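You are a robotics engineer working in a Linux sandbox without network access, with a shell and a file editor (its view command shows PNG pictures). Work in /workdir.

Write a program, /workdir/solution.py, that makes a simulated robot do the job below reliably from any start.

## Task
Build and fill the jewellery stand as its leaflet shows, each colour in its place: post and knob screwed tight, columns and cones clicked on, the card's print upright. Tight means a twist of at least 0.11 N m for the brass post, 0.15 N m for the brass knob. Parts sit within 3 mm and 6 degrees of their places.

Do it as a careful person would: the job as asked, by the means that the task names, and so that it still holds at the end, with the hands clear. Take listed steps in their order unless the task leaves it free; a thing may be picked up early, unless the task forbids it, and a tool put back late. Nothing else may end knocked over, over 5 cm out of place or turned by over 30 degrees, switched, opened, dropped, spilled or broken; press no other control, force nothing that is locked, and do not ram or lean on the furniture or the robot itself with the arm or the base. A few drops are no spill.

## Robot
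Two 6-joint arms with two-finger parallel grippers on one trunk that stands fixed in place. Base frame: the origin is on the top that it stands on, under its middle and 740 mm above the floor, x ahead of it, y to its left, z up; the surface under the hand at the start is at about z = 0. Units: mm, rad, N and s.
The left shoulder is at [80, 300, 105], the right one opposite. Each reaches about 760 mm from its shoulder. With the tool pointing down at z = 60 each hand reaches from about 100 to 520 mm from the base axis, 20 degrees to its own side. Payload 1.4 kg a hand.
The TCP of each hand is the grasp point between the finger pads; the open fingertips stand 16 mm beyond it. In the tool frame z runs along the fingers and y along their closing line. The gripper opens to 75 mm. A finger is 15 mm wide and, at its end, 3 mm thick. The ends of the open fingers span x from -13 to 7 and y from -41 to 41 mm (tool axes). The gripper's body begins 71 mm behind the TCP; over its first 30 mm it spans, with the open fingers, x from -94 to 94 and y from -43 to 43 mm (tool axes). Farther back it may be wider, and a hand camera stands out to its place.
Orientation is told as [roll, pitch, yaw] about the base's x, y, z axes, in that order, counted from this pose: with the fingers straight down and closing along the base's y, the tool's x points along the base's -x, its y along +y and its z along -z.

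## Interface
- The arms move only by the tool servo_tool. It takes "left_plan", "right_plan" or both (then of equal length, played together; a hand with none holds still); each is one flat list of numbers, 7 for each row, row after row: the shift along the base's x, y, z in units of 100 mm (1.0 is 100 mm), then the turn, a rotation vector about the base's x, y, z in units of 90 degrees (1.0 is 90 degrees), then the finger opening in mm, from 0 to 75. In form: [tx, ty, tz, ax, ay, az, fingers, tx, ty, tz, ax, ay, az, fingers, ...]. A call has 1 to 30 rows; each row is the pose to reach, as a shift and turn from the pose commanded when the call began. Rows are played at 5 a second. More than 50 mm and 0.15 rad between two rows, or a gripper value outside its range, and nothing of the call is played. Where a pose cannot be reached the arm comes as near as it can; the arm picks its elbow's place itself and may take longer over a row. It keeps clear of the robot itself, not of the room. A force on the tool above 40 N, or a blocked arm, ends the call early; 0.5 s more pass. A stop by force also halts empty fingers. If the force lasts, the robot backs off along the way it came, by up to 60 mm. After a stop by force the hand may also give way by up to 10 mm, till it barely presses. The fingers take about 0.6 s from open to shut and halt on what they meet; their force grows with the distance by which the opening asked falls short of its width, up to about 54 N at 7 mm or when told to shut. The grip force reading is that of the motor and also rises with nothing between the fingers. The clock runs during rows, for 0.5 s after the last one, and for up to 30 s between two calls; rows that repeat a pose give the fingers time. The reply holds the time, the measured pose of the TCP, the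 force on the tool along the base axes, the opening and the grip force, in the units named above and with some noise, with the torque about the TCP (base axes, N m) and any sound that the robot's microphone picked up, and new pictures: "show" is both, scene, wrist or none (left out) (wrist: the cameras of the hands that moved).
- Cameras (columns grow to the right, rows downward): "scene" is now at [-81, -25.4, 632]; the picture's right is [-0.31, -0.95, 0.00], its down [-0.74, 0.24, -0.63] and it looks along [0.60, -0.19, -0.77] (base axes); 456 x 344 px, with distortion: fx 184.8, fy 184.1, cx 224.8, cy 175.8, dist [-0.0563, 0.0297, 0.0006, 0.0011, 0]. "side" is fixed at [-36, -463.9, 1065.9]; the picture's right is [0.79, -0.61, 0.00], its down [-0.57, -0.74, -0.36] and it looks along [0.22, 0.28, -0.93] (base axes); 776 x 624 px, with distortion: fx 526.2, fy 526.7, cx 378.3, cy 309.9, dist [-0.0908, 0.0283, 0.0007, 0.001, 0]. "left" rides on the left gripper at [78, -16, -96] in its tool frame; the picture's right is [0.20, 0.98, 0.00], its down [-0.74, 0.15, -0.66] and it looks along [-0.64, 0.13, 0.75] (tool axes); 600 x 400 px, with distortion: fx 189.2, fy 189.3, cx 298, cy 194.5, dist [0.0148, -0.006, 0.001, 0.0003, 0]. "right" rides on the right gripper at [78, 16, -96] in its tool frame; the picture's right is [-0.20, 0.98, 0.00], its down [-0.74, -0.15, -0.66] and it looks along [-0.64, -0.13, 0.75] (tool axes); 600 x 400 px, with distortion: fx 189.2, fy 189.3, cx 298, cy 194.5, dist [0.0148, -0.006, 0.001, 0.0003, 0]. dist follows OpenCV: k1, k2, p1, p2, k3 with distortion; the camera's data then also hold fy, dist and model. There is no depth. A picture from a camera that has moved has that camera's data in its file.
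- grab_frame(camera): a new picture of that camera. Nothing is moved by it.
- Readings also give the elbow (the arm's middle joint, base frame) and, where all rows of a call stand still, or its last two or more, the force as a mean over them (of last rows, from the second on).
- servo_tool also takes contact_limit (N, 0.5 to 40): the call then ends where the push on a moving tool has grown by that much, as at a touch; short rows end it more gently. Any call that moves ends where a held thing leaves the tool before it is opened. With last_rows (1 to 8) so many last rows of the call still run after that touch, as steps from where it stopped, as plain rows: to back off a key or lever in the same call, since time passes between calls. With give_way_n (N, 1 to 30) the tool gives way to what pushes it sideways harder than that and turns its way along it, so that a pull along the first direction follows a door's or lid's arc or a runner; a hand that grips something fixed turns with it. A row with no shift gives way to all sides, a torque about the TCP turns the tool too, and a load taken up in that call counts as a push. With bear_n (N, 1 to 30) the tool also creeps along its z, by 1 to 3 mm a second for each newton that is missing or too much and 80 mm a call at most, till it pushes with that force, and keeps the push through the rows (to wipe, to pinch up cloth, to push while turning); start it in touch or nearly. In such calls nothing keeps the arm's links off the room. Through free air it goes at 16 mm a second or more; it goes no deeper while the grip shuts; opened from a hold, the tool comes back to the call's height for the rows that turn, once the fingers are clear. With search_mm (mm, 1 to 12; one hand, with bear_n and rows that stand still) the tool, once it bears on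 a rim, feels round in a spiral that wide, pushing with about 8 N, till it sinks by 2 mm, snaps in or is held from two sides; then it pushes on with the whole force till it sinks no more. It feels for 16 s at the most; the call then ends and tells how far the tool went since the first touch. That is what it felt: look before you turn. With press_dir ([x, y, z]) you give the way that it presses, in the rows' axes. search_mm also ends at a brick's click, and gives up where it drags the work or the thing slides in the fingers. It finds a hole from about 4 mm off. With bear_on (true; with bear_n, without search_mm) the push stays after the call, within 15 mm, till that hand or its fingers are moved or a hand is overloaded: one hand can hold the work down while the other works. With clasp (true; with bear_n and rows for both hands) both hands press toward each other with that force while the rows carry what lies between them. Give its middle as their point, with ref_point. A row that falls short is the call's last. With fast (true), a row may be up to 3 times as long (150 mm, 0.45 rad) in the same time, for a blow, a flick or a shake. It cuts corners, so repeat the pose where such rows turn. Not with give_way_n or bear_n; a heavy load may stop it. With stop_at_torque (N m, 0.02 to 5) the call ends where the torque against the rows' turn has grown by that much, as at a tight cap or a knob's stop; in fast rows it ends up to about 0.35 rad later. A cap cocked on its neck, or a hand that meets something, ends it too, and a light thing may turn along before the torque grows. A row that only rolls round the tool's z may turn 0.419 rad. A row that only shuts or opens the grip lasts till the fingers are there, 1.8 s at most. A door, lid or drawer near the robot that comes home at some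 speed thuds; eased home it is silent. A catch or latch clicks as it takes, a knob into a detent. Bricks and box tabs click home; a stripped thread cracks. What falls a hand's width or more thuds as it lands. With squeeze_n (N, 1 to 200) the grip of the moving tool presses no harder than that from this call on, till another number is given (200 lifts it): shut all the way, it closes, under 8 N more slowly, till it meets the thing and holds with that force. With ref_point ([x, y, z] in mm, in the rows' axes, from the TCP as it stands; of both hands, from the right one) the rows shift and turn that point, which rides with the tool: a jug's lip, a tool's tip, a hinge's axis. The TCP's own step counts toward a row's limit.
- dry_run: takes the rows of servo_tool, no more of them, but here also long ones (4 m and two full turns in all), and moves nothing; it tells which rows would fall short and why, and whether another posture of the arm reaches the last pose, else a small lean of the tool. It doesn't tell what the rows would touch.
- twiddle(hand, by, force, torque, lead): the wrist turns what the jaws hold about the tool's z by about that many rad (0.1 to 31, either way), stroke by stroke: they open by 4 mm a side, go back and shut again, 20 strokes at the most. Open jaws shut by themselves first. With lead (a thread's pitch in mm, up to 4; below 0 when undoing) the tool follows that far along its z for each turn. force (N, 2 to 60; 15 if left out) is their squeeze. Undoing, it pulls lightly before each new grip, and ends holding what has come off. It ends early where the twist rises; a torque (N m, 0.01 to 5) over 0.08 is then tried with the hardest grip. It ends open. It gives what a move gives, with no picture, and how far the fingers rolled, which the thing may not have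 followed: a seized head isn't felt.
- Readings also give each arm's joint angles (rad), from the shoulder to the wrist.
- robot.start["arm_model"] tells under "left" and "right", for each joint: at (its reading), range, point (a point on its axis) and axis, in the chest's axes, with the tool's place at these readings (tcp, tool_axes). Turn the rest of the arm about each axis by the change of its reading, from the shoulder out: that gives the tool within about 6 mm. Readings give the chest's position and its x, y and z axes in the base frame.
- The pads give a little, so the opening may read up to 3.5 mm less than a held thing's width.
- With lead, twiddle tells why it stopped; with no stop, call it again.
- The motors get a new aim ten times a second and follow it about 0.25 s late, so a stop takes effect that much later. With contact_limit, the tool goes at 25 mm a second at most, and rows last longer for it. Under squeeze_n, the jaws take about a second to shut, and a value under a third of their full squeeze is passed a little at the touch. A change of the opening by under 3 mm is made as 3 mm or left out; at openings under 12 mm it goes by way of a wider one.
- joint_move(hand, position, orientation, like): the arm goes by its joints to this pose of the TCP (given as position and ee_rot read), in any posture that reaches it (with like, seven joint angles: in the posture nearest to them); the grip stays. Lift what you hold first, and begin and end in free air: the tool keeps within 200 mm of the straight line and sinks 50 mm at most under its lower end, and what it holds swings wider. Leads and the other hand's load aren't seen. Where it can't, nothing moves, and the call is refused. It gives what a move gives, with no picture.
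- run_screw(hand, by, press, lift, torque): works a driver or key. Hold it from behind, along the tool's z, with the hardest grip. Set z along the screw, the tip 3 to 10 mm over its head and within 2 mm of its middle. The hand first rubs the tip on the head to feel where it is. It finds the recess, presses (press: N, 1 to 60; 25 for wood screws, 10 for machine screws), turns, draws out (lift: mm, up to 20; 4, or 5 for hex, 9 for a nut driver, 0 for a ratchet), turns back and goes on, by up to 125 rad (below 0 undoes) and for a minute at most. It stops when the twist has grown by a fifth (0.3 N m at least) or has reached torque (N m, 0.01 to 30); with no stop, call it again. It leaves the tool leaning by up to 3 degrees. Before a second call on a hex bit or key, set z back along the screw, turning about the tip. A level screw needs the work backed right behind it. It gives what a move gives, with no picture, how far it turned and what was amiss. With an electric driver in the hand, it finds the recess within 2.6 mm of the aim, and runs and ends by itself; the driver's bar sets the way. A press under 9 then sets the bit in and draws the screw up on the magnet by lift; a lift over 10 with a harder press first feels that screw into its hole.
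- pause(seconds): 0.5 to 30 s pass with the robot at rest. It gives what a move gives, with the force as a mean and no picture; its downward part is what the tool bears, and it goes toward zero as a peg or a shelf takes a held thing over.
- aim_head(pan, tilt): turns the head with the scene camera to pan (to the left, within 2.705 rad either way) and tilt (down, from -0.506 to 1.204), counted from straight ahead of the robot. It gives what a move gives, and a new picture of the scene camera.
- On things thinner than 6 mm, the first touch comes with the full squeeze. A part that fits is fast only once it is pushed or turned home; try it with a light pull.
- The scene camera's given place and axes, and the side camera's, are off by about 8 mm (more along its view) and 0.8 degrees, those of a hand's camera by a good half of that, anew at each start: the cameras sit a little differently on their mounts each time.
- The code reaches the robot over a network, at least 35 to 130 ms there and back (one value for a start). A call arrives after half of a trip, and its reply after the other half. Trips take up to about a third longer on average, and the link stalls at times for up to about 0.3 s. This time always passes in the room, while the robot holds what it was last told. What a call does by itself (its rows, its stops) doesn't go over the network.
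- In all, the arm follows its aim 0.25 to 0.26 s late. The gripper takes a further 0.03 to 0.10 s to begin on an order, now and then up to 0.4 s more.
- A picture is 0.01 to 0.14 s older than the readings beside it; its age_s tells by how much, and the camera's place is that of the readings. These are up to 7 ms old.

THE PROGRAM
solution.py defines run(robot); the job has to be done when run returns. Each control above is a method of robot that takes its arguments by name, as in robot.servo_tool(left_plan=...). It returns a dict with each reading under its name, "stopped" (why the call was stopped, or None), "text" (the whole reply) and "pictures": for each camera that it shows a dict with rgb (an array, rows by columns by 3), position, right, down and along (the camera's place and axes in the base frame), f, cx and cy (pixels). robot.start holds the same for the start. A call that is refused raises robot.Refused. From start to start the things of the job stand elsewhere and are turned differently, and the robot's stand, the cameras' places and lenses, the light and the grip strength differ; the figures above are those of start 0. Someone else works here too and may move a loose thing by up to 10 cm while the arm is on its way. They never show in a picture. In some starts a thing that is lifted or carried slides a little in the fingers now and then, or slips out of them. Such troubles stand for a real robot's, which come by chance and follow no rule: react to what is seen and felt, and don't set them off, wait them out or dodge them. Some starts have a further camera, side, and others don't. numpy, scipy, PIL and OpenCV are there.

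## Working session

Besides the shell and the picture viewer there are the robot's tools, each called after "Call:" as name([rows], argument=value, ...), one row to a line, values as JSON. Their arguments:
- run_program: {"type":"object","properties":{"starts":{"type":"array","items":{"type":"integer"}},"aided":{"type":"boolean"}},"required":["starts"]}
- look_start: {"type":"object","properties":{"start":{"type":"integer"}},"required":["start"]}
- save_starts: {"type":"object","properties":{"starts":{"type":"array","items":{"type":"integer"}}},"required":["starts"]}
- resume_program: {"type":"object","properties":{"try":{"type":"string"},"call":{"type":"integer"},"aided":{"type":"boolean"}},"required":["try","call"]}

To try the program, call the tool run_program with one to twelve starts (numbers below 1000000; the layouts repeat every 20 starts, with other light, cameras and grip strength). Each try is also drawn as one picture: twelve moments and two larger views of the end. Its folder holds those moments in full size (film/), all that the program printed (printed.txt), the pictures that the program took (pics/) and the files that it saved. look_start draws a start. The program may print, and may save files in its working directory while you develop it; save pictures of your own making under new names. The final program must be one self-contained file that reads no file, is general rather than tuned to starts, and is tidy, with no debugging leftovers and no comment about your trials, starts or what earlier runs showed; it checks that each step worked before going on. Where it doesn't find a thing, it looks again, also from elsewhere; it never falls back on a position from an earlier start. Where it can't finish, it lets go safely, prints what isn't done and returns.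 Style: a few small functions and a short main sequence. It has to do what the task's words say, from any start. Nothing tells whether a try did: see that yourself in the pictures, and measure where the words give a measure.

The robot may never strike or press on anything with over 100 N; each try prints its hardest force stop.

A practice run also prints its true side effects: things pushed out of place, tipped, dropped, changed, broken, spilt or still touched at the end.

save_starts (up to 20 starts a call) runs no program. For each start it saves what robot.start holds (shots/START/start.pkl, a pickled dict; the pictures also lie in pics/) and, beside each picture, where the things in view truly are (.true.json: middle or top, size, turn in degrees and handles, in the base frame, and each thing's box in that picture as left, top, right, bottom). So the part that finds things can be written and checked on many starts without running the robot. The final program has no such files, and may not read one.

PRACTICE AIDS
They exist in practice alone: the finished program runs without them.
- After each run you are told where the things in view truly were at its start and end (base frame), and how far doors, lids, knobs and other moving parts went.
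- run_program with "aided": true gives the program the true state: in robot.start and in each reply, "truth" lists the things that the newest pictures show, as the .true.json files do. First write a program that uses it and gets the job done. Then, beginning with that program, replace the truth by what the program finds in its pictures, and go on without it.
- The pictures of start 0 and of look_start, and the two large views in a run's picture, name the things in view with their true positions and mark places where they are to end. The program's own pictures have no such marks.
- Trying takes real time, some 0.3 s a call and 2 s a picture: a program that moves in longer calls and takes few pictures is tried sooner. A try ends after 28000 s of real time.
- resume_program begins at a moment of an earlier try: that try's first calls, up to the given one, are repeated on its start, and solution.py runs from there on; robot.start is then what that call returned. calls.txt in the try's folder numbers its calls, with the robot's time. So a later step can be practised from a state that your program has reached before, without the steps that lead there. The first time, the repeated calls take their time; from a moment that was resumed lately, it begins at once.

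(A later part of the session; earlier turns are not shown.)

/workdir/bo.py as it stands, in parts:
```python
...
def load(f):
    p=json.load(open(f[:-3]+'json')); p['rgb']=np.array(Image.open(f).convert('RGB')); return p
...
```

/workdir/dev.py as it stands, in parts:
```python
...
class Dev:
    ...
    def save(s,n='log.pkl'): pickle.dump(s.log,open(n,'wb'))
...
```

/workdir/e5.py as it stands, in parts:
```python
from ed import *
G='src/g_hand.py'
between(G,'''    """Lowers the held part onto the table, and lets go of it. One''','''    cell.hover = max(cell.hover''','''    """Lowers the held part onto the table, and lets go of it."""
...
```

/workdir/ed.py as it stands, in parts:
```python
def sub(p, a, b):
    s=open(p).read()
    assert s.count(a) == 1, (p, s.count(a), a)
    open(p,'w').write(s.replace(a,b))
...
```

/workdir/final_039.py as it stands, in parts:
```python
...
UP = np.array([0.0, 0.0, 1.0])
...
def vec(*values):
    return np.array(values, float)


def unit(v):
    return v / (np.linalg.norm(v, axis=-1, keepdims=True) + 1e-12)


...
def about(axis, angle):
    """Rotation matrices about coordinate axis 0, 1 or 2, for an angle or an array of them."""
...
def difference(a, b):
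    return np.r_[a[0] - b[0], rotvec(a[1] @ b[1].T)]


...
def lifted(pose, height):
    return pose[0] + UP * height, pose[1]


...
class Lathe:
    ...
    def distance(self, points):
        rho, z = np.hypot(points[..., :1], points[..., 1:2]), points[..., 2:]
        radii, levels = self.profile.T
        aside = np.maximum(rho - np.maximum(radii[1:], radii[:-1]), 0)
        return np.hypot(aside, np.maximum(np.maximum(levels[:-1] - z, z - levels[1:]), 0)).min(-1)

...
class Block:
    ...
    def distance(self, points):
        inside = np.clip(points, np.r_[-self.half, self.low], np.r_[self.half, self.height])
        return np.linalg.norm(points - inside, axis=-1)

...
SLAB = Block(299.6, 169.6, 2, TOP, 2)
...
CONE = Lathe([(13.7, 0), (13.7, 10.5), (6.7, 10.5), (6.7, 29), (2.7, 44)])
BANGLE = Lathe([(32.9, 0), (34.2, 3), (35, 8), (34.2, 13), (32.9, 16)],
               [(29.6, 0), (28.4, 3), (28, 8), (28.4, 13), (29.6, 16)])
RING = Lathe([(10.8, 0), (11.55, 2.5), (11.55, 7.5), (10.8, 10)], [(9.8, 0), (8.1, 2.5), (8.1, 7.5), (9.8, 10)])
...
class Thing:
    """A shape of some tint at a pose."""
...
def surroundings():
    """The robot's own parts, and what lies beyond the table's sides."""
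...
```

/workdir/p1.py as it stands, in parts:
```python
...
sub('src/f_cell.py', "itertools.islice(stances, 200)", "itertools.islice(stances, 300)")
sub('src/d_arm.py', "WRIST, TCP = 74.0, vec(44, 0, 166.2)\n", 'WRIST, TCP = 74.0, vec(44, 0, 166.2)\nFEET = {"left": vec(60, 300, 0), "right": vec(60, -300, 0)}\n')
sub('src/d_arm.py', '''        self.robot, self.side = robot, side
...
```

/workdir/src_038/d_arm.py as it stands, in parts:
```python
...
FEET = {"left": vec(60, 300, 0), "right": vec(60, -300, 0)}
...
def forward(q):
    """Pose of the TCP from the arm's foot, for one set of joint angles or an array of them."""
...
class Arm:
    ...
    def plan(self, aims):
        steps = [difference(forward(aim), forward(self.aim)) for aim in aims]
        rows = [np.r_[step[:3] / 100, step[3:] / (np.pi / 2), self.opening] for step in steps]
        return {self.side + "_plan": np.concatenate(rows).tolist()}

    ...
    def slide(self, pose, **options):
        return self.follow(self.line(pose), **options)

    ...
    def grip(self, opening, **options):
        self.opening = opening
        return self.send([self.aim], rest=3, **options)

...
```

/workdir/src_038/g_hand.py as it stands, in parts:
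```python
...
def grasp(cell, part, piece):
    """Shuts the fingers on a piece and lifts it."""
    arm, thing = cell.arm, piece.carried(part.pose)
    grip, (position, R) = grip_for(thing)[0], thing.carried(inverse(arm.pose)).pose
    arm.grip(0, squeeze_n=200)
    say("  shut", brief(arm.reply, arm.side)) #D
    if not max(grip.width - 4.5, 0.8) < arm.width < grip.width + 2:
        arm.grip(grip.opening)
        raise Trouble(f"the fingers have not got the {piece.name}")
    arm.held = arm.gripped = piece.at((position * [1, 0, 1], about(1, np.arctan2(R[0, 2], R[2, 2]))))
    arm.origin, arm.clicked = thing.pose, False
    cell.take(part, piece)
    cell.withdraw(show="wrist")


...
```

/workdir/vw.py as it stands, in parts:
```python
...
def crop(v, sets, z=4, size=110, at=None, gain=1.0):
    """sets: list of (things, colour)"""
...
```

```bash
cd /workdir && python3 - <<'EOF'
from PIL import Image, ImageDraw
import glob
fs=sorted(glob.glob('runs/039_start180/pics/*right.png'),key=lambda s:int(s.split('/')[-1].split('_')[0]))
fs=[f for f in fs if 999<=int(f.split('/')[-1].split('_')[0])<=1062]
print([f.split('/')[-1] for f in fs])
W=Image.new('RGB',(400*5,300*3))
for i,f in enumerate(fs[:15]):
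    m=Image.open(f).convert('RGB').crop((200,110,400,260)).resize((400,300),Image.BICUBIC); ImageDraw.Draw(m).text((3,3),f.split('/')[-1],fill=(0,255,0)); W.paste(m,(400*(i%5),300*(i//5)))
W.save('v/m.png')
EOF
```

```text
['999_right.png', '1000_right.png', '1008_right.png', '1010_right.png', '1012_right.png', '1013_right.png', '1021_right.png', '1023_right.png', '1025_right.png', '1026_right.png', '1034_right.png', '1037_right.png', '1039_right.png', '1040_right.png', '1044_right.png', '1046_right.png', '1047_right.png', '1058_right.png']
```

View /workdir/v/m.png

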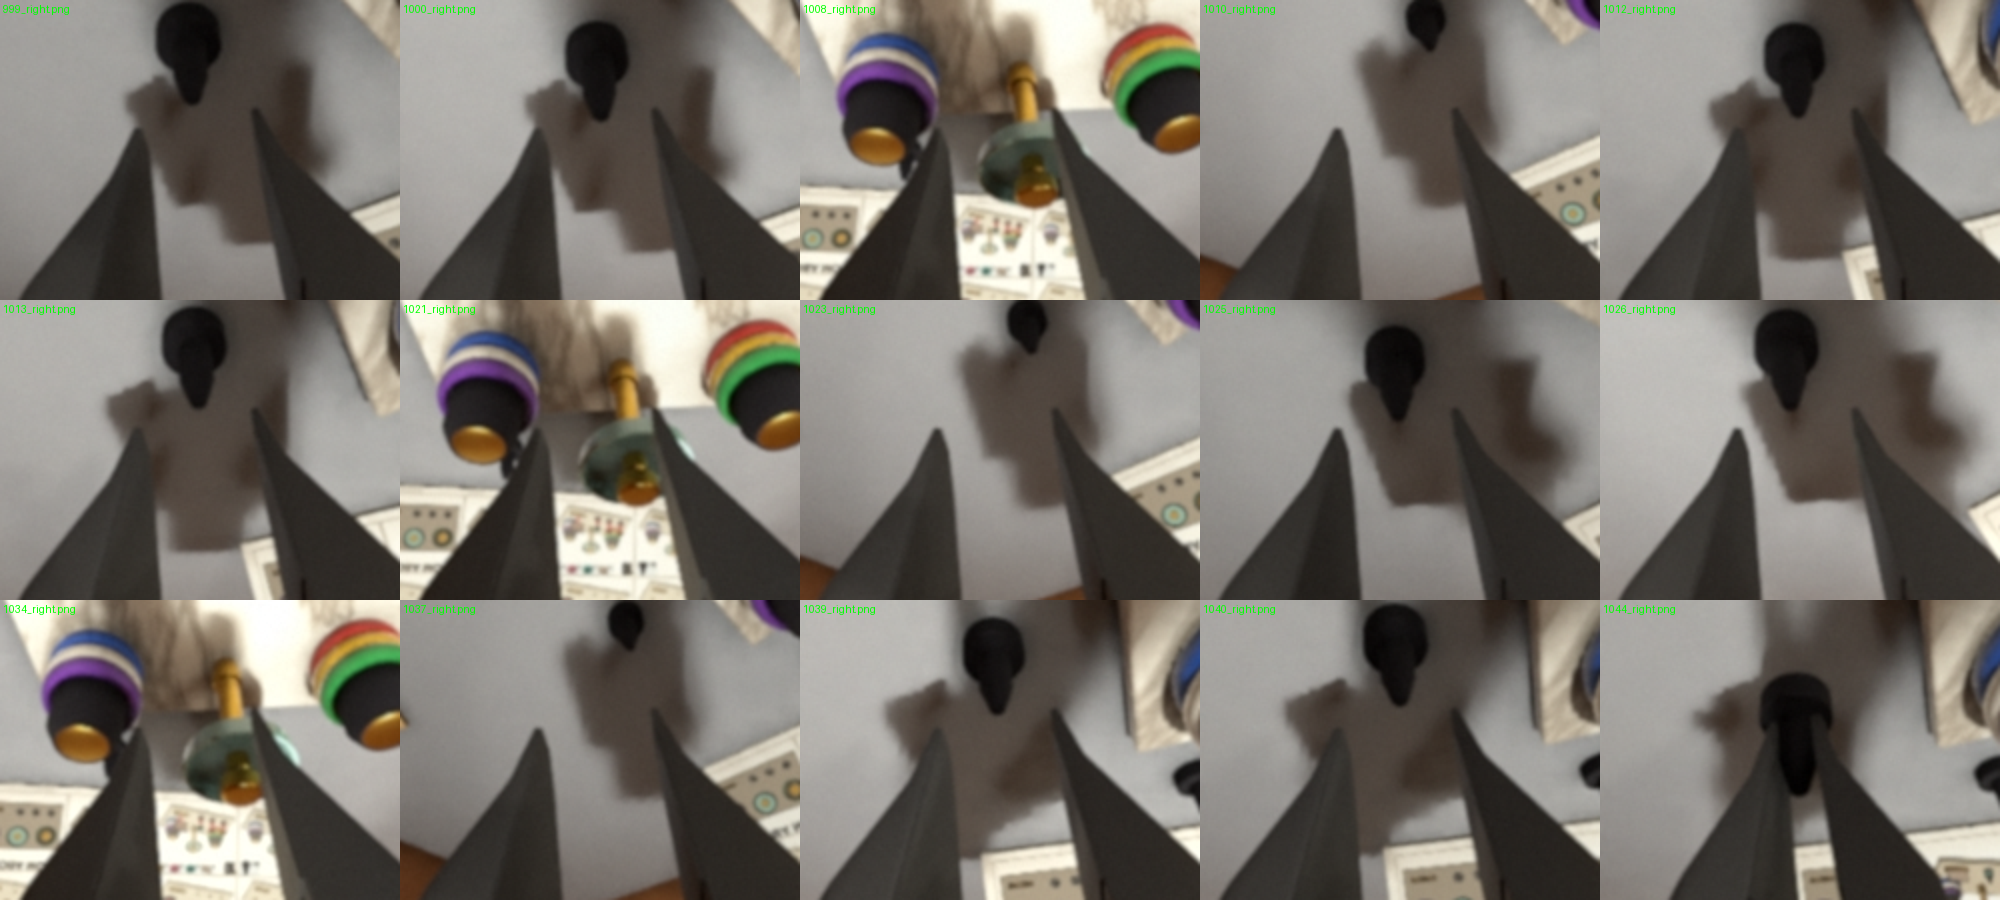

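```bash
cd /workdir && grep -h "^tighten" runs/03[12]*/dbg.txt | awk '{print $2,$4}' | sort | uniq -c | tr '\n' ';'; cp -r src src_039; python3 - <<'EOF'
from ed import sub
sub('src/d_arm.py', '''        steps = [difference(forward(aim), forward(self.aim)) for aim in aims]
        rows = [np.r_[step[:3] / 100, step[3:] / (np.pi / 2), self.opening] for step in steps]
''', '''        """The rows for these aims; their rotation vectors run on past a half turn."""
        rows, turn = [], np.zeros(3)
        for aim in aims:
            shift, short = np.split(difference(forward(aim), forward(self.aim)), 2)
            turn = min(short, short - 2 * np.pi * unit(short), key=lambda option: np.linalg.norm(option - turn))
            rows.append(np.r_[shift / 100, turn / (np.pi / 2), self.opening])
''')
sub('src/g_hand.py', '''    arm.grip(0, squeeze_n=200)
''', '''    arm.grip(0, squeeze_n=200)
    if thing.shape is CONE and not thing.fallen and arm.width > grip.width + 6:    # the fingertips are on its foot
        arm.grip(grip.opening)
        arm.slide(lifted(arm.pose, 4), pace=6)
        arm.grip(0)
''')
EOF
cat > sp.py <<'EOF'
import json,numpy as np,itertools
from final_039 import *
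def spots_for(k,margin,name='red bangle'):
    th={}
    for cam in ('scene','left','right','side'):
        try: th.update({(t['name'],tuple(t['centre'])):t for t in json.load(open(f'shots/{k}/pics/000_{cam}.true.json'))['things']})
        except FileNotFoundError: pass
    things=surroundings(); held=None
    for t in th.values():
        c=vec(*t['centre'][:2],0)
        if t['name']==name: held=c; continue
        if 'bangle' in t['name'] and 'column' not in t['name']: things.append(Thing(t['name'],BANGLE,'x',c))
        elif t['name'].endswith('ring'): things.append(Thing(t['name'],RING,'x',c))
        elif t['name']=='marble base': things.append(Thing('slab',SLAB,'x',c,about(2,np.radians(t['yaw']))))
    spots = np.array(list(itertools.product(np.arange(80, 460, 15), np.arange(-600, 120, 15), [0.0])))
    gaps = np.min([thing.distance(spots + UP * 5) - margin*(thing.name=='mast') for thing in things], 0) - 35
    strain = sum(np.abs(np.linalg.norm(spots - f, axis=1) - 290) ** 2 for f in FEET.values()) / 100
    costs = strain + 4 * np.maximum(45 - gaps, 0) + np.linalg.norm(spots - held, axis=1) / 10 + 1e4 * (gaps < 12)
    i=np.argmin(costs); return spots[i][:2].astype(int).tolist(),int(gaps[i])
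for k in range(20): print(k,[spots_for(k,m) for m in (0,15,30)])
EOF
python3 sp.py
```

```text
     20 knob 34;     20 post 34;0 [([125, 0], 45), ([140, 0], 36), ([140, 0], 30)]
1 [([125, -30], 48), ([140, -30], 45), ([140, -15], 30)]
2 [([110, -45], 38), ([125, -75], 44), ([125, -30], 18)]
3 [([110, 15], 21), ([125, 15], 19), ([140, 15], 16)]
4 [([110, 60], 40), ([125, 75], 44), ([140, 75], 38)]
5 [([110, 0], 30), ([125, -15], 28), ([125, 0], 15)]
6 [([125, 45], 45), ([125, 0], 30), ([140, 45], 32)]
7 [([215, -15], 26), ([215, -15], 26), ([215, -15], 26)]
8 [([95, -45], 25), ([110, -75], 37), ([125, -90], 41)]
9 [([125, -30], 40), ([125, 0], 30), ([140, -45], 32)]
10 [([125, -15], 43), ([140, -15], 39), ([155, -15], 35)]
11 [([245, 15], 32), ([245, 15], 32), ([245, 15], 32)]
12 [([110, 15], 26), ([110, 0], 15), ([125, -60], 25)]
13 [([110, -30], 32), ([125, -30], 30), ([140, -30], 30)]
14 [([110, 15], 17), ([110, 15], 16), ([110, -60], 15)]
15 [([95, -45], 14), ([95, -60], 17), ([230, 90], 41)]
16 [([110, 30], 34), ([125, 60], 38), ([125, 30], 18)]
17 [([95, 60], 29), ([110, 60], 18), ([260, 30], 22)]
18 [([200, -60], 15), ([200, -60], 15), ([200, -60], 15)]
19 [([110, -30], 34), ([125, -60], 36), ([125, -30], 18)]
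```

```bash
cd /workdir && ls && cat final.sh && cat x18.py && wc -l src/*.py && diff -r src src_039
```

```text
D.pkl
Derr.pkl
F.pkl
G.pkl
V.pkl
__pycache__
an.py
an1.py
an2.py
an3.py
an4.py
an5.py
an6.py
an7.py
an8.py
an8a.txt
an8b.txt
an9.py
base0.py
base1.py
bench.py
bo.py
bo2.py
bo3.py
bo4.py
body.py
build.sh
calls.py
cam.py
cardt.py
cardu.py
cardv.py
cardviews.pkl
cardz.py
dev.py
dev_tail.py
devlog.py
e1.py
e2.py
e3.py
e4.py
e5.py
e6.py
ed.py
endz.py
eng.py
err1.py
final.sh
final_037.py
final_038.py
final_039.py
fing.py
fr.py
fr2.py
hull.py
kin.py
leaf.py
lg.sh
lib.py
lib0.py
lib_015.py
lint.py
lp.py
mont.py
mount.pkl
p1.py
pics
replay.py
runs
sf.py
shapefit.py
shots
solution.py
sp.py
src
src_015
src_017
src_020
src_024
src_026
src_030
src_032
src_036
src_038
src_039
src_old3
start0
sv.py
sv2.py
sv3.py
t1.py
t10.py
t11.py
t12.py
t13.py
t14.py
t15.py
t16.py
t17.py
t2.py
t20.py
t21.py
t22.py
t23.py
t24.py
t3.py
t4.py
t5.py
t6.py
t7.py
t8.py
t9.py
t_plan.py
tr38.py
v
vw.py
x1.py
x10.py
x11.py
x12.py
x13.py
x14.py
x15.py
x16.py
x17.py
x18.py
x2.py
x2b.py
x3.py
x4.py
x4b.py
x5.py
x6.py
x7.py
x8.py
x9.py
#!/bin/bash
# builds the stripped program
cd /workdir
cat src/[a-z]_*.py | grep -v '#D$' > ${1:-solution.py}
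python3 -m py_compile ${1:-solution.py} && python3 lint.py ${1:-solution.py}
def run(robot):
    cell = Cell(robot); arm = cell.left
    for a in (cell.right, cell.left):
        a.follow([raised(a, a.pose, 200)])
    target = (vec(105, 0, 43), hand_axes(-2.94, 0.3))
    for h in (170, 150, 130, 110):
        up = [raised(arm, arm.pose, h), raised(arm, target, h), arm.joints_for(target)]
        ok = arm.can_go(up, [])
        print("in", h, ok)
        if ok: break
    if not ok:
        up = [arm.joints_for((vec(200, 0, 130), target[1])), arm.joints_for(lifted(target, 70)), arm.joints_for(target)]
        print("other", arm.can_go(up, []))
    arm.follow(up)
    print(arm.pose[0], arm.q)
    goal = (arm.foot + about(2, 0.2) @ vec(260, 0, 215), hand_axes(0.2, 0.5))
    for h in (70, 90, 110, 130, 150, 170, 190, 210):
        c = [raised(arm, arm.pose, h), arm.joints_for(goal)]
        t = robot.dry_run(**arm.plan(spaced([arm.aim] + c, 40, 30)))["text"]
        p = arm.pose_at(c[0])
        print(h, p[0].round(), np.round(heading(p[1]), 2), arm.can_go(c[:1], []), t[:330].replace("\n", " "))
    for d in range(0, 360, 45):
        p = lifted((arm.pose[0] + about(2, np.radians(d)) @ vec(70, 0, 0), arm.pose[1]), 70)
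        print("shift", d, arm.can_go([arm.joints_for(lifted(arm.pose, 70)), arm.joints_for(p)], []))
   121 src/a_geom.py
   272 src/b_shapes.py
   251 src/c_vision.py
   329 src/d_arm.py
    81 src/e_plan.py
   301 src/f_cell.py
   278 src/g_hand.py
   305 src/h_steps.py
    61 src/z_main.py
  1999 total
diff -r src/d_arm.py src_039/d_arm.py
118,123c118,119
<         """The rows for these aims; their rotation vectors run on past a half turn."""
<         rows, turn = [], np.zeros(3)
<         for aim in aims:
<             shift, short = np.split(difference(forward(aim), forward(self.aim)), 2)
<             turn = min(short, short - 2 * np.pi * unit(short), key=lambda option: np.linalg.norm(option - turn))
<             rows.append(np.r_[shift / 100, turn / (np.pi / 2), self.opening])
---
>         steps = [difference(forward(aim), forward(self.aim)) for aim in aims]
>         rows = [np.r_[step[:3] / 100, step[3:] / (np.pi / 2), self.opening] for step in steps]
diff -r src/g_hand.py src_039/g_hand.py
173,176d172
<     if thing.shape is CONE and not thing.fallen and arm.width > grip.width + 6:    # the fingertips are on its foot
<         arm.grip(grip.opening)
<         arm.slide(lifted(arm.pose, 4), pace=6)
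<         arm.grip(0)
```

```bash
cd /workdir && cat src/d_arm.py src/e_plan.py
```

```text
# ---------------------------------------------------------------- the arms

JOINT_RANGE = np.array([(-2.5, 2.5), (-1.536, 2.06), (0.035, 3.054), (-1.536, 1.536), (-1.536, 1.536), (-2.06, 2.06)])
STIFFNESS = vec(80, 80, 80, 10, 10, 10) * 1000    # of the joints, in N mm a rad
TOUCH, YIELD = 3.5, 1.0    # N that tell a touch from the joints' friction, and mm by which the readings go on at it
UPPER_ARM, FOREARM, FOREARM_ANGLE = 264.0, np.hypot(60, 245), np.arctan2(60, 245)
WRIST, TCP = 74.0, vec(44, 0, 166.2)
FEET = {"left": vec(60, 300, 0), "right": vec(60, -300, 0)}
# An arm's errors: offset and play of each joint, sag of three joints, shift and turn of the tool.
ARM_ERRORS = np.r_[[0] * 6, -0.0027, 0, 0, -0.001, -0.0015, -0.003, [0] * 9]
ARM_DOUBT = np.r_[[0.025] * 6, 0.001, 0.0015, 0.0015, 0.002, 0.002, 0.004, 0.006, 0.006, 0.015, [1.5] * 3, [0.005] * 3]


def forward(q):
    """Pose of the TCP from the arm's foot, for one set of joint angles or an array of them."""
    q1, q2, q3, q4, q5, q6 = np.moveaxis(q, -1, 0)
    links = [(UPPER_ARM, q2), (FOREARM, q2 + q3 - FOREARM_ANGLE), (WRIST, q2 + q3 + q4)]
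    out, up = 20 + sum(n * np.sin(a) for n, a in links), 105 + sum(n * np.cos(a) for n, a in links)
    R = about(2, q1) @ about(1, q2 + q3 + q4) @ about(0, q5) @ about(2, q6)
    return np.stack([out * np.cos(q1), out * np.sin(q1), up], -1) + R @ TCP, R


def backward(position, R):
    """Joint angles for a pose from the arm's foot, or for an array of poses; nan where it is too far."""
    x, y, z = np.moveaxis(position - R @ TCP, -1, 0)
    q1 = np.arctan2(y, x)
    M = about(2, -q1) @ R
    pitch = np.arctan2(M[..., 0, 2], M[..., 2, 2]) % (2 * np.pi)
    out, up = np.hypot(x, y) - 20 - WRIST * np.sin(pitch), z - 105 - WRIST * np.cos(pitch)
    cosine = (out ** 2 + up ** 2 - UPPER_ARM ** 2 - FOREARM ** 2) / (2 * UPPER_ARM * FOREARM)
    bend = np.arccos(np.where(np.abs(cosine) < 1, cosine, np.nan))
    q2 = np.arctan2(out, up) - np.arctan2(FOREARM * np.sin(bend), UPPER_ARM + FOREARM * np.cos(bend))
    q3 = bend + FOREARM_ANGLE
    q5, q6 = -np.arcsin(np.clip(M[..., 1, 2], -1, 1)), np.arctan2(M[..., 1, 0], M[..., 1, 1])
    return np.stack([q1, q2, q3, pitch - q2 - q3, q5, q6], -1)


def leeway(q):
    """How far joint angles are from the nearest limit or a stretched elbow; below 0 where out of reach."""
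    room = np.minimum(q - JOINT_RANGE[:, 0], JOINT_RANGE[:, 1] - q).min(-1)
    return np.nan_to_num(np.minimum(room, (q[..., 2] - FOREARM_ANGLE - 0.3) / 3), nan=-1)


def friction(q):
    """How far each joint stays behind its aim."""
    return vec(6.3, 7 + 0.03 * np.hypot(*forward(q)[0][:2]), 13.5, 11.5, 9.3, 10) / 1000


def joint_errors(q, sense, errors):
    """What is to be added to the readings q; sense tells which way each joint last moved."""
    elbow, forearm, hand = (np.sin(q[..., 1:n].sum(-1)) for n in (2, 3, 4))
    zero = 0 * elbow
    sag = np.stack([zero, errors[12] * (elbow + forearm - 1), errors[13] * (forearm - 1), errors[14] * hand, zero, zero], -1)
    return errors[:6] + errors[6:12] * sense + sag


def spaced(aims, pace, count=None):
    """Aims along the way through these, at most pace mm and a small turn apart; or so many of them."""
    fine = np.vstack([aims[0]] + [np.linspace(a, b, 25)[1:] for a, b in zip(aims, aims[1:])])
    positions, axes = forward(fine)
    turns = np.linalg.norm(np.diff(axes, axis=0), axis=(1, 2)) / np.sqrt(2)
    length = np.cumsum(np.maximum(np.linalg.norm(np.diff(positions, axis=0), axis=1) / pace, turns / 0.125) + 1e-9)
    marks = np.linspace(0, length[-1], 1 + (count or 1 + int(length[-1])))[1:]
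    return list(np.array([np.interp(marks, np.r_[0, length], joint) for joint in fine.T]).T)


class Arm:
    """One arm: where it truly is, and moves that allow for its errors and its friction."""

    def __init__(self, robot, side):
        self.robot, self.side, self.foot = robot, side, FEET[side]
        self.errors, self.opening = ARM_ERRORS, 75
        self.clicked = False    # whether a click was heard since it last took something
        self.held = self.gripped = None    # the thing in the tool frame: as last seen, and as it was taken
        self.origin = None    # the pose from which that was taken
        self.stance, self.shunned = None, []    # the pose at which it works, and those that have led to trouble
        self.note(robot.start)
        self.aim, self.bias = self.q.copy(), np.zeros(6)
        self.mount = compose(inverse(self.read_pose), View(robot.start["pictures"][side]).pose)

    def note(self, reply):
        roll, pitch, yaw = reply[self.side + "_ee_rot"]
        R = about(2, yaw) @ about(1, pitch) @ about(0, roll) @ about(1, np.pi)
        self.read_pose = (np.array(reply[self.side + "_position"], float), R)
        self.q = backward(self.read_pose[0] - self.foot, R)
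        self.width, self.reply = reply[self.side + "_grip_width"], reply
        self.clicked |= "snap" in reply["text"]
        return reply

    @property
    def sense(self):
        return np.clip((self.aim - self.bias - self.q) / 0.008, -1, 1)

    def pose_at(self, q, sense=0.0, errors=None):
        """The tool's true pose at these readings."""
        errors = self.errors if errors is None else errors
        position, R = forward(q + joint_errors(q, sense, errors))
        return self.foot + position + R @ errors[15:18], R @ rot(errors[18:])

    @property
    def pose(self):
        return self.pose_at(self.q, self.sense)

    @property
    def angles(self):
        """The readings without the joints' play."""
        return self.q + self.errors[6:12] * self.sense

    def joints_for(self, pose):
        """The angles at which the tool truly has this pose, or these poses."""
        R = pose[1] @ rot(self.errors[18:]).T
        q = backward(pose[0] - self.foot - R @ self.errors[15:18], R)
        return q - joint_errors(q, 0, self.errors)

    def plan(self, aims):
        """The rows for these aims; their rotation vectors run on past a half turn."""
        rows, turn = [], np.zeros(3)
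        for aim in aims:
            shift, short = np.split(difference(forward(aim), forward(self.aim)), 2)
            turn = min(short, short - 2 * np.pi * unit(short), key=lambda option: np.linalg.norm(option - turn))
            rows.append(np.r_[shift / 100, turn / (np.pi / 2), self.opening])
        return {self.side + "_plan": np.concatenate(rows).tolist()}

    def can_go(self, corners, beyond):
        """Whether the robot finds this way, and then these readings, within reach and clear of itself."""
        aims = spaced([self.aim] + corners, 40, 30 - len(beyond)) + list(beyond)
        return not np.isnan(aims).any() and "short" not in self.robot.dry_run(**self.plan(aims))["text"]

    def send(self, aims, pace=40.0, rest=1, **options):
        """Plays these aims of the joints as rows, at pace mm a row at most."""
        rows = spaced([self.aim] + aims, pace) + [aims[-1]] * rest
        while rows:
            now, rows = rows[:30], rows[30:]
            wanted = {key: value for key, value in options.items() if key != "show" or not rows}
            reply = self.note(self.robot.servo_tool(**self.plan(now), **wanted))
            self.aim = now[-1]
            if reply["stopped"] or "out of reach" in reply["text"]:
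                say("  STOP", brief(reply, self.side)) #D
                self.forget_aim()
                if "torque" in str(reply["stopped"]):
                    break
                if reply["stopped"] or len(rows) > rest or np.abs(aims[-1] - self.q).max() > 0.08:
                    raise Trouble(reply["stopped"] or "the arm fell short")
                break
        return reply

    def forget_aim(self):
        """After the robot has changed the aim by itself, puts the aim where the arm is."""
        position, orientation, like = (self.reply[self.side + key] for key in ("_position", "_ee_rot", "_joint angles"))
        self.aim = self.q
        with contextlib.suppress(self.robot.Refused):
            self.note(self.robot.joint_move(hand=self.side, position=position, orientation=orientation, like=like))

    def follow(self, path, touch=False, **options):
        """Goes through these readings, each joint's aim ahead by its friction; in free air it learns what is left."""
        aims, at, way = [self.aim], self.angles, np.zeros(6)
        start = np.array([self.aim, self.q]) #D
        for q in path:
            moves = np.abs(q - at) > 0.002
            way, at = np.where(moves, np.sign(q - at), way), np.where(moves, q, at)
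            aims.append(np.where(moves, q + self.bias + way * (friction(q) - self.errors[6:12]), aims[-1]))
        reply = self.send(aims[1:], **options)
        pickle.dump((self.side, touch, self.aim is aims[-1], start, np.array(path[-2:]), way, at, aims[-1], self.q, self.angles, self.bias, options.get("pace", 40), self.held.name if self.held else ""), open("moves.pkl", "ab")) #D
        if not touch and self.aim is aims[-1]:
            if reply[self.side + "_force"][2] > 3 * TOUCH and difference(forward(self.angles), forward(at))[2] > 6:
                raise Trouble("something holds the hand up")
            self.bias = np.clip(self.bias + 0.6 * np.abs(way) * (at - self.angles), -0.03, 0.03)
        return reply

    def line(self, pose, step=8.0):
        """Readings along the straight way to a pose."""
        change = difference(pose, self.pose)
        count = 1 + int(max(np.linalg.norm(change[:3]) / step, np.linalg.norm(change[3:]) / 0.08))
        poses = [nudged(self.pose, change * k / count) for k in range(1, count + 1)]
        path = self.joints_for(stacked(poses))
        if leeway(path).min() < -0.02:
            raise Trouble("a pose is out of reach")
        return path

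    def slide(self, pose, **options):
        return self.follow(self.line(pose), **options)

    def miss(self, pose, point=(0, 0, 0)):
        """How far a point of the tool is from where it would be at this pose."""
        return apply(self.pose, point) - apply(pose, point)

    def settle(self, pose, point=(0, 0, 0), within=0.9):
        """Corrects the tool's place till a point of it is where it would be at this pose."""
        for _ in range(5):
            if np.linalg.norm(self.miss(pose, point) * [1, 1, 0.5]) < within:
                break
            self.slide(pose)
        say("  settled", self.miss(pose, point), self.bias * 1000) #D

    def trim(self, pose, point):
        """Takes out what is left of a sideways miss with the wrist, whose steps are finer than the arm's."""
        wrist = np.eye(6)[3:5]
        for _ in range(8):
            miss = self.miss(pose, point)[:2]
            say("    trim", miss) #D
            if np.hypot(*miss) < 0.55:
                break
            levers = slopes(lambda turn: apply(self.pose_at(self.q + turn @ wrist), point)[:2], 2)
            self.follow([self.angles - np.linalg.solve(levers, miss) @ wrist])

    def sink(self, pose, heights, point=(0, 0, 0), give=4.0):
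        """Lowers a point of the tool through these heights above a pose, till it is held up by more than give mm.

        Returns the height at which it touches.
        """
        reached = np.inf
        for height in heights:
            self.slide(lifted(pose, height), pace=5, touch=True)
            before, reached = reached, self.miss(pose, point)[2]
            say("    sink %.1f %.1f" % (height, reached), self.reply[self.side + "_force"]) #D
            if reached > max(before - 1, height + give) and self.reply[self.side + "_force"][2] > TOUCH:
                break
        return reached + YIELD

    def straining(self, q, point=(0, 0, 0), force=0.0, torque=0.0):
        """The aim that, at these readings, presses a point of the tool down (N) and twists it clockwise (N m)."""
        def work(change):
            moved = forward(q + change)
            return -force * apply(moved, point)[2] - 1000 * torque * difference(moved, forward(q))[5]

        return q + self.bias + slopes(work, 6) / STIFFNESS

    def exert(self, q, **load):
        return self.send([self.straining(q, **load)], pace=6, rest=3)

    def relax(self, **options):
        return self.send([self.q + self.bias], **options)

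    def grip(self, opening, **options):
        self.opening = opening
        return self.send([self.aim], rest=3, **options)

    def balls(self, opening=None):
        """Balls (x, y, z, radius) that stand for the hand and what it holds, in the tool frame."""
        balls = [(x, y, -81, 10) for x in np.linspace(-84, -3, 5) for y in (-33, 0, 33)]
        balls += [(x, y, -97, 20) for x in (-74, -44, -13) for y in (-23, 23)]
        balls += [(-44, 0, z, 38) for z in (-125, -165, -205)] + [(30, 0, -108, 16), (78, self.mount[0][1], -103, 25)]
        for z, count in ((14, 2), (5, 3), (-6, 4), (-18, 5), (-31, 5), (-44, 6), (-57, 6)):
            r = np.interp(-z, (-16, 15, 52), (2.5, 6.5, 22)) / 2
            y = (self.opening if opening is None else opening) / 2 + r
            balls += [(x, s * y, z, r) for x in np.linspace(7 - r, 1.1 * z - 25.6 + r, count) for s in (1, -1)]
        return np.array(balls, float)

    def view(self):
        """The hand camera's picture in the last reply, or a new one."""
        pictures = self.reply["pictures"] or self.robot.grab_frame(camera=self.side)["pictures"]
        view = View(pictures[self.side], compose(self.pose, self.mount))
        view.hide_hand(self.mount, self.width, 4)
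        view.arm, view.q, view.sense = self, self.q, self.sense
        return view

    def camera_at(self, view, errors=None):
        return compose(self.pose_at(view.q, view.sense, errors), self.mount)

    def fit_mount(self, views):
        """Finds where the camera sits on the hand from how the open fingers show in these views."""
        jaws, doubt = [Thing("jaws", Jaws(self.width), "dark")], spread(3, 3, 3, 0.005, 0.005, 0.005)
        bare = [View(view.picture, self.mount) for view in views]
        start = np.median([seek(view, jaws, ORIGIN, doubt, (3, 2, 1.5)) for view in bare], 0)
        fits = [Fit(view, jaws, ORIGIN, doubt, reaches=(3, 2, 2), start=start) for view in bare]
        change = np.average([fit.change for fit in fits], 0, [fit.share ** 4 + 1e-9 for fit in fits])
        self.mount = compose(inverse(nudged(ORIGIN, change)), self.mount)
        for view in views:
            view.hide_hand(self.mount, self.width, 4)


class Gauge:
    """A Kalman filter over the base's place and the errors of both arms, fed with the hand cameras' pictures."""

    def __init__(self, arms):
        self.arms, self.base = arms, None
        self.doubt = spread(0, 0, 0, *ARM_DOUBT, *ARM_DOUBT)

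    def guess_base(self, pose):
        self.base, self.doubt[:3], self.doubt[:, :3] = pose, 0, 0
        self.doubt[:3, :3] = spread(15, 15, 0.03)

    def changed(self, change):
        base = nudged(self.base, vec(change[0], change[1], 0, 0, 0, change[2]))
        return base, {arm: arm.errors + part for arm, part in zip(self.arms, np.split(change[3:], 2))}

    def measure(self, view, pieces, others=(), landmark=None):
        """Fits the base in a view, or else pieces that stand about at the pose landmark, and learns from it.

        Returns their pose as this view shows it, or None.
        """
        arm, pose = view.arm, landmark or self.base
        camera = view.pose = arm.camera_at(view)

        def apparent(change):
            base, errors = self.changed(change[6:])
            true = nudged(arm.camera_at(view, errors[arm]), change[:6])
            return difference(compose(compose(camera, inverse(true)), landmark or base), pose)

        self.doubt[:3, :3] += spread(0.3, 0.3, 0.0015)
        shake, H = np.split(slopes(apparent, 6 + len(self.doubt)), [6], axis=1)
        doubt = H @ self.doubt @ H.T + shake @ spread(0.7, 0.7, 0.7, 0.003, 0.003, 0.003) @ shake.T
        if landmark:
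            doubt += spread(3, 3, 3, 0.05, 0.05, 0.05)
        fit = Fit(view, pieces, pose, doubt, others) if np.trace(doubt[:3, :3]) < 5 ** 2 else None
        if not fit or fit.share < 0.6:
            other = Fit(view, pieces, pose, doubt, others, start=seek(view, pieces, pose, doubt))
            fit = fit if fit and other.matched.sum() < 1.1 * fit.matched.sum() else other
        say("  gauge", pieces[0].name, self.convincing(fit, doubt), fit.matched.sum(), fit.open.sum(), fit.change * SC) #D
        if not self.convincing(fit, doubt):
            keep("gauge", view, pieces=pieces, pose=pose, doubt=doubt, others=others) #D
            return None
        gain = self.doubt @ H.T @ np.linalg.inv(doubt)
        self.doubt = self.doubt - gain @ (doubt - fit.doubt) @ gain.T
        self.base, errors = self.changed(gain @ fit.change)
        for each in self.arms:
            each.errors = errors[each]
        view.pose = arm.camera_at(view)
        return compose(compose(view.pose, inverse(camera)), fit.pose)

    @staticmethod
    def convincing(fit, doubt):
        """Whether enough of the first piece and of the others match; an unlikely change has to match better."""
        if fit.matched[0] < 18 or (len(fit.matched) > 1 and fit.matched[1:].sum() < 25):
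            return False
        surprise = fit.change @ np.linalg.solve(doubt, fit.change)
        return surprise < 60 and fit.share > (0.3 if surprise < 20 and np.trace(doubt[:3, :3]) < 5 ** 2 else 0.45)


# ---------------------------------------------------------------- ways through the air

def clearance(poses, balls, things, floor=0.0):
    """For each pose, the least gap between the balls that it carries and the things or the table; 40 at most."""
    centres = poses[0][:, None] + balls[:, :3] @ poses[1].transpose(0, 2, 1)
    radii = np.broadcast_to(balls[:, 3], centres.shape[:2])
    gaps = np.minimum(centres[..., 2] - radii - floor, 40)
    for thing in things:
        size = np.hypot(thing.shape.radius, thing.shape.height / 2) + 40 + radii
        near = ((centres - thing.middle) ** 2).sum(-1) < size ** 2
        if near.any():
            gaps[near] = np.minimum(gaps[near], thing.distance(centres[near]) - radii[near])
    return gaps.min(1)


def raised(arm, pose, height):
    """Readings for the pose lifted to a height; it leans out and draws in as much as that takes."""
    out, radius = unit(level(pose[0] - arm.foot)), np.linalg.norm(level(pose[0] - arm.foot))
    options = sorted(itertools.product(np.arange(0, 1.2, 0.07), np.linspace(0, 1, 6)), key=sum)
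    poses = [(arm.foot + out * max(radius + pull * (260 - radius), 190) + UP * max(pose[0][2], height),
              rot(-tilt * np.cross(UP, out)) @ pose[1]) for tilt, pull in options]
    q = arm.joints_for(stacked(poses))
    return q[np.argmax(np.minimum(leeway(q), 0.06))]


def route(arm, goal, things, ceiling):
    """The corners of a low way to the goal that passes over the ceiling, and how much room it lacks among the things."""
    balls = np.vstack([arm.balls(), arm.held.balls]) if arm.held else arm.balls()
    best = None, np.inf
    for height in ceiling + balls[:, 2].max() + np.arange(0, 250, 40):
        corners = [raised(arm, pose, height) for pose in (arm.pose, goal) if pose[0][2] < height]
        corners = [arm.q] + corners + [arm.joints_for(goal)]
        if np.isnan(corners).any():
            continue
        poses = arm.pose_at(np.array([arm.q] + spaced(corners, 8)))
        gaps = clearance(poses, balls, things)
        gone = np.r_[0, np.cumsum(np.linalg.norm(np.diff(poses[0], axis=0), axis=1))]
        wanted = np.minimum(np.minimum(gaps[0] + 0.15 * gone, gaps[-1] + 0.15 * (gone[-1] - gone)), 25)
        lack = (wanted - gaps).max() + 1000 * (gaps.min() < 0.3 * min(gaps[0], gaps[-1]) - 2)
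        if lack < best[1] - 2:
            best = corners[1:], lack
        if lack < 2:
            break
    return best


def viewpoints(arm, target, things, turn, lean, height):
    """Free tool poses with the target in view of the camera, those most like the one described first.

    Those that look at it across the arm's own shoulder come late.
    """
    changes = np.array(list(itertools.product(np.arange(-4, 5) * 0.3, np.arange(-4, 5) * 0.13, np.arange(-3, 4) * 25)))
    yaws, leans, heights = (changes + [turn + np.arctan2(*(target - arm.foot)[1::-1]), lean, height]).T
    back = (heights - target[2]) * np.tan(np.minimum(leans, 0.9) + 0.33)
    R, eyes = hand_axes(yaws, leans), np.c_[target[0] - back * np.cos(yaws), target[1] - back * np.sin(yaws), heights]
    passing = target + (eyes - target) * np.minimum(150 / heights, 1)[:, None]
    costs = ((changes / [0.6, 0.2, 50]) ** 2).sum(1)
    costs += np.maximum(75 - np.linalg.norm(level(passing - arm.foot), axis=1), 0) / 2
    costs[leeway(arm.joints_for((eyes - R @ arm.mount[0], R))) < 0.06] = 100
    balls = np.vstack([arm.balls(), arm.held.balls]) if arm.held else arm.balls()
    poses = ranked(list(zip(eyes - R @ arm.mount[0], R)), costs)
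    return (pose for pose in poses if clearance(stacked([pose]), balls, things)[0] > 25)


def stance_costs(arm, poses, rise, opening, things):
    """What speaks against each of these tool poses when it is come to from rise above; 100 rules it out."""
    poses = stacked(poses)
    low, high = (arm.joints_for(over(poses, height)) for height in (0, rise))
    room = np.minimum(leeway(low), leeway(high))
    gaps = np.min([clearance(over(poses, height), arm.balls(opening), things, -100)
                   for height in np.linspace(0, rise, 4)], 0)
    failures = sum((np.linalg.norm(poses[0] - position, axis=1) < 30) & (np.linalg.norm(poses[1] - R, axis=(1, 2)) < 0.35)
                   for position, R in arm.shunned)
    return (0.5 * np.nan_to_num(low[:, 5]) ** 2 + 0.03 * np.maximum(18 - gaps, 0) ** 2 + 100 * (gaps < 1)
            + 30 * np.maximum(0.14 - room, 0) + 100 * (room < 0.04) + 4 * failures)


def ranked(poses, costs):
    return [poses[i] for i in np.argsort(costs) if costs[i] < 100]
```

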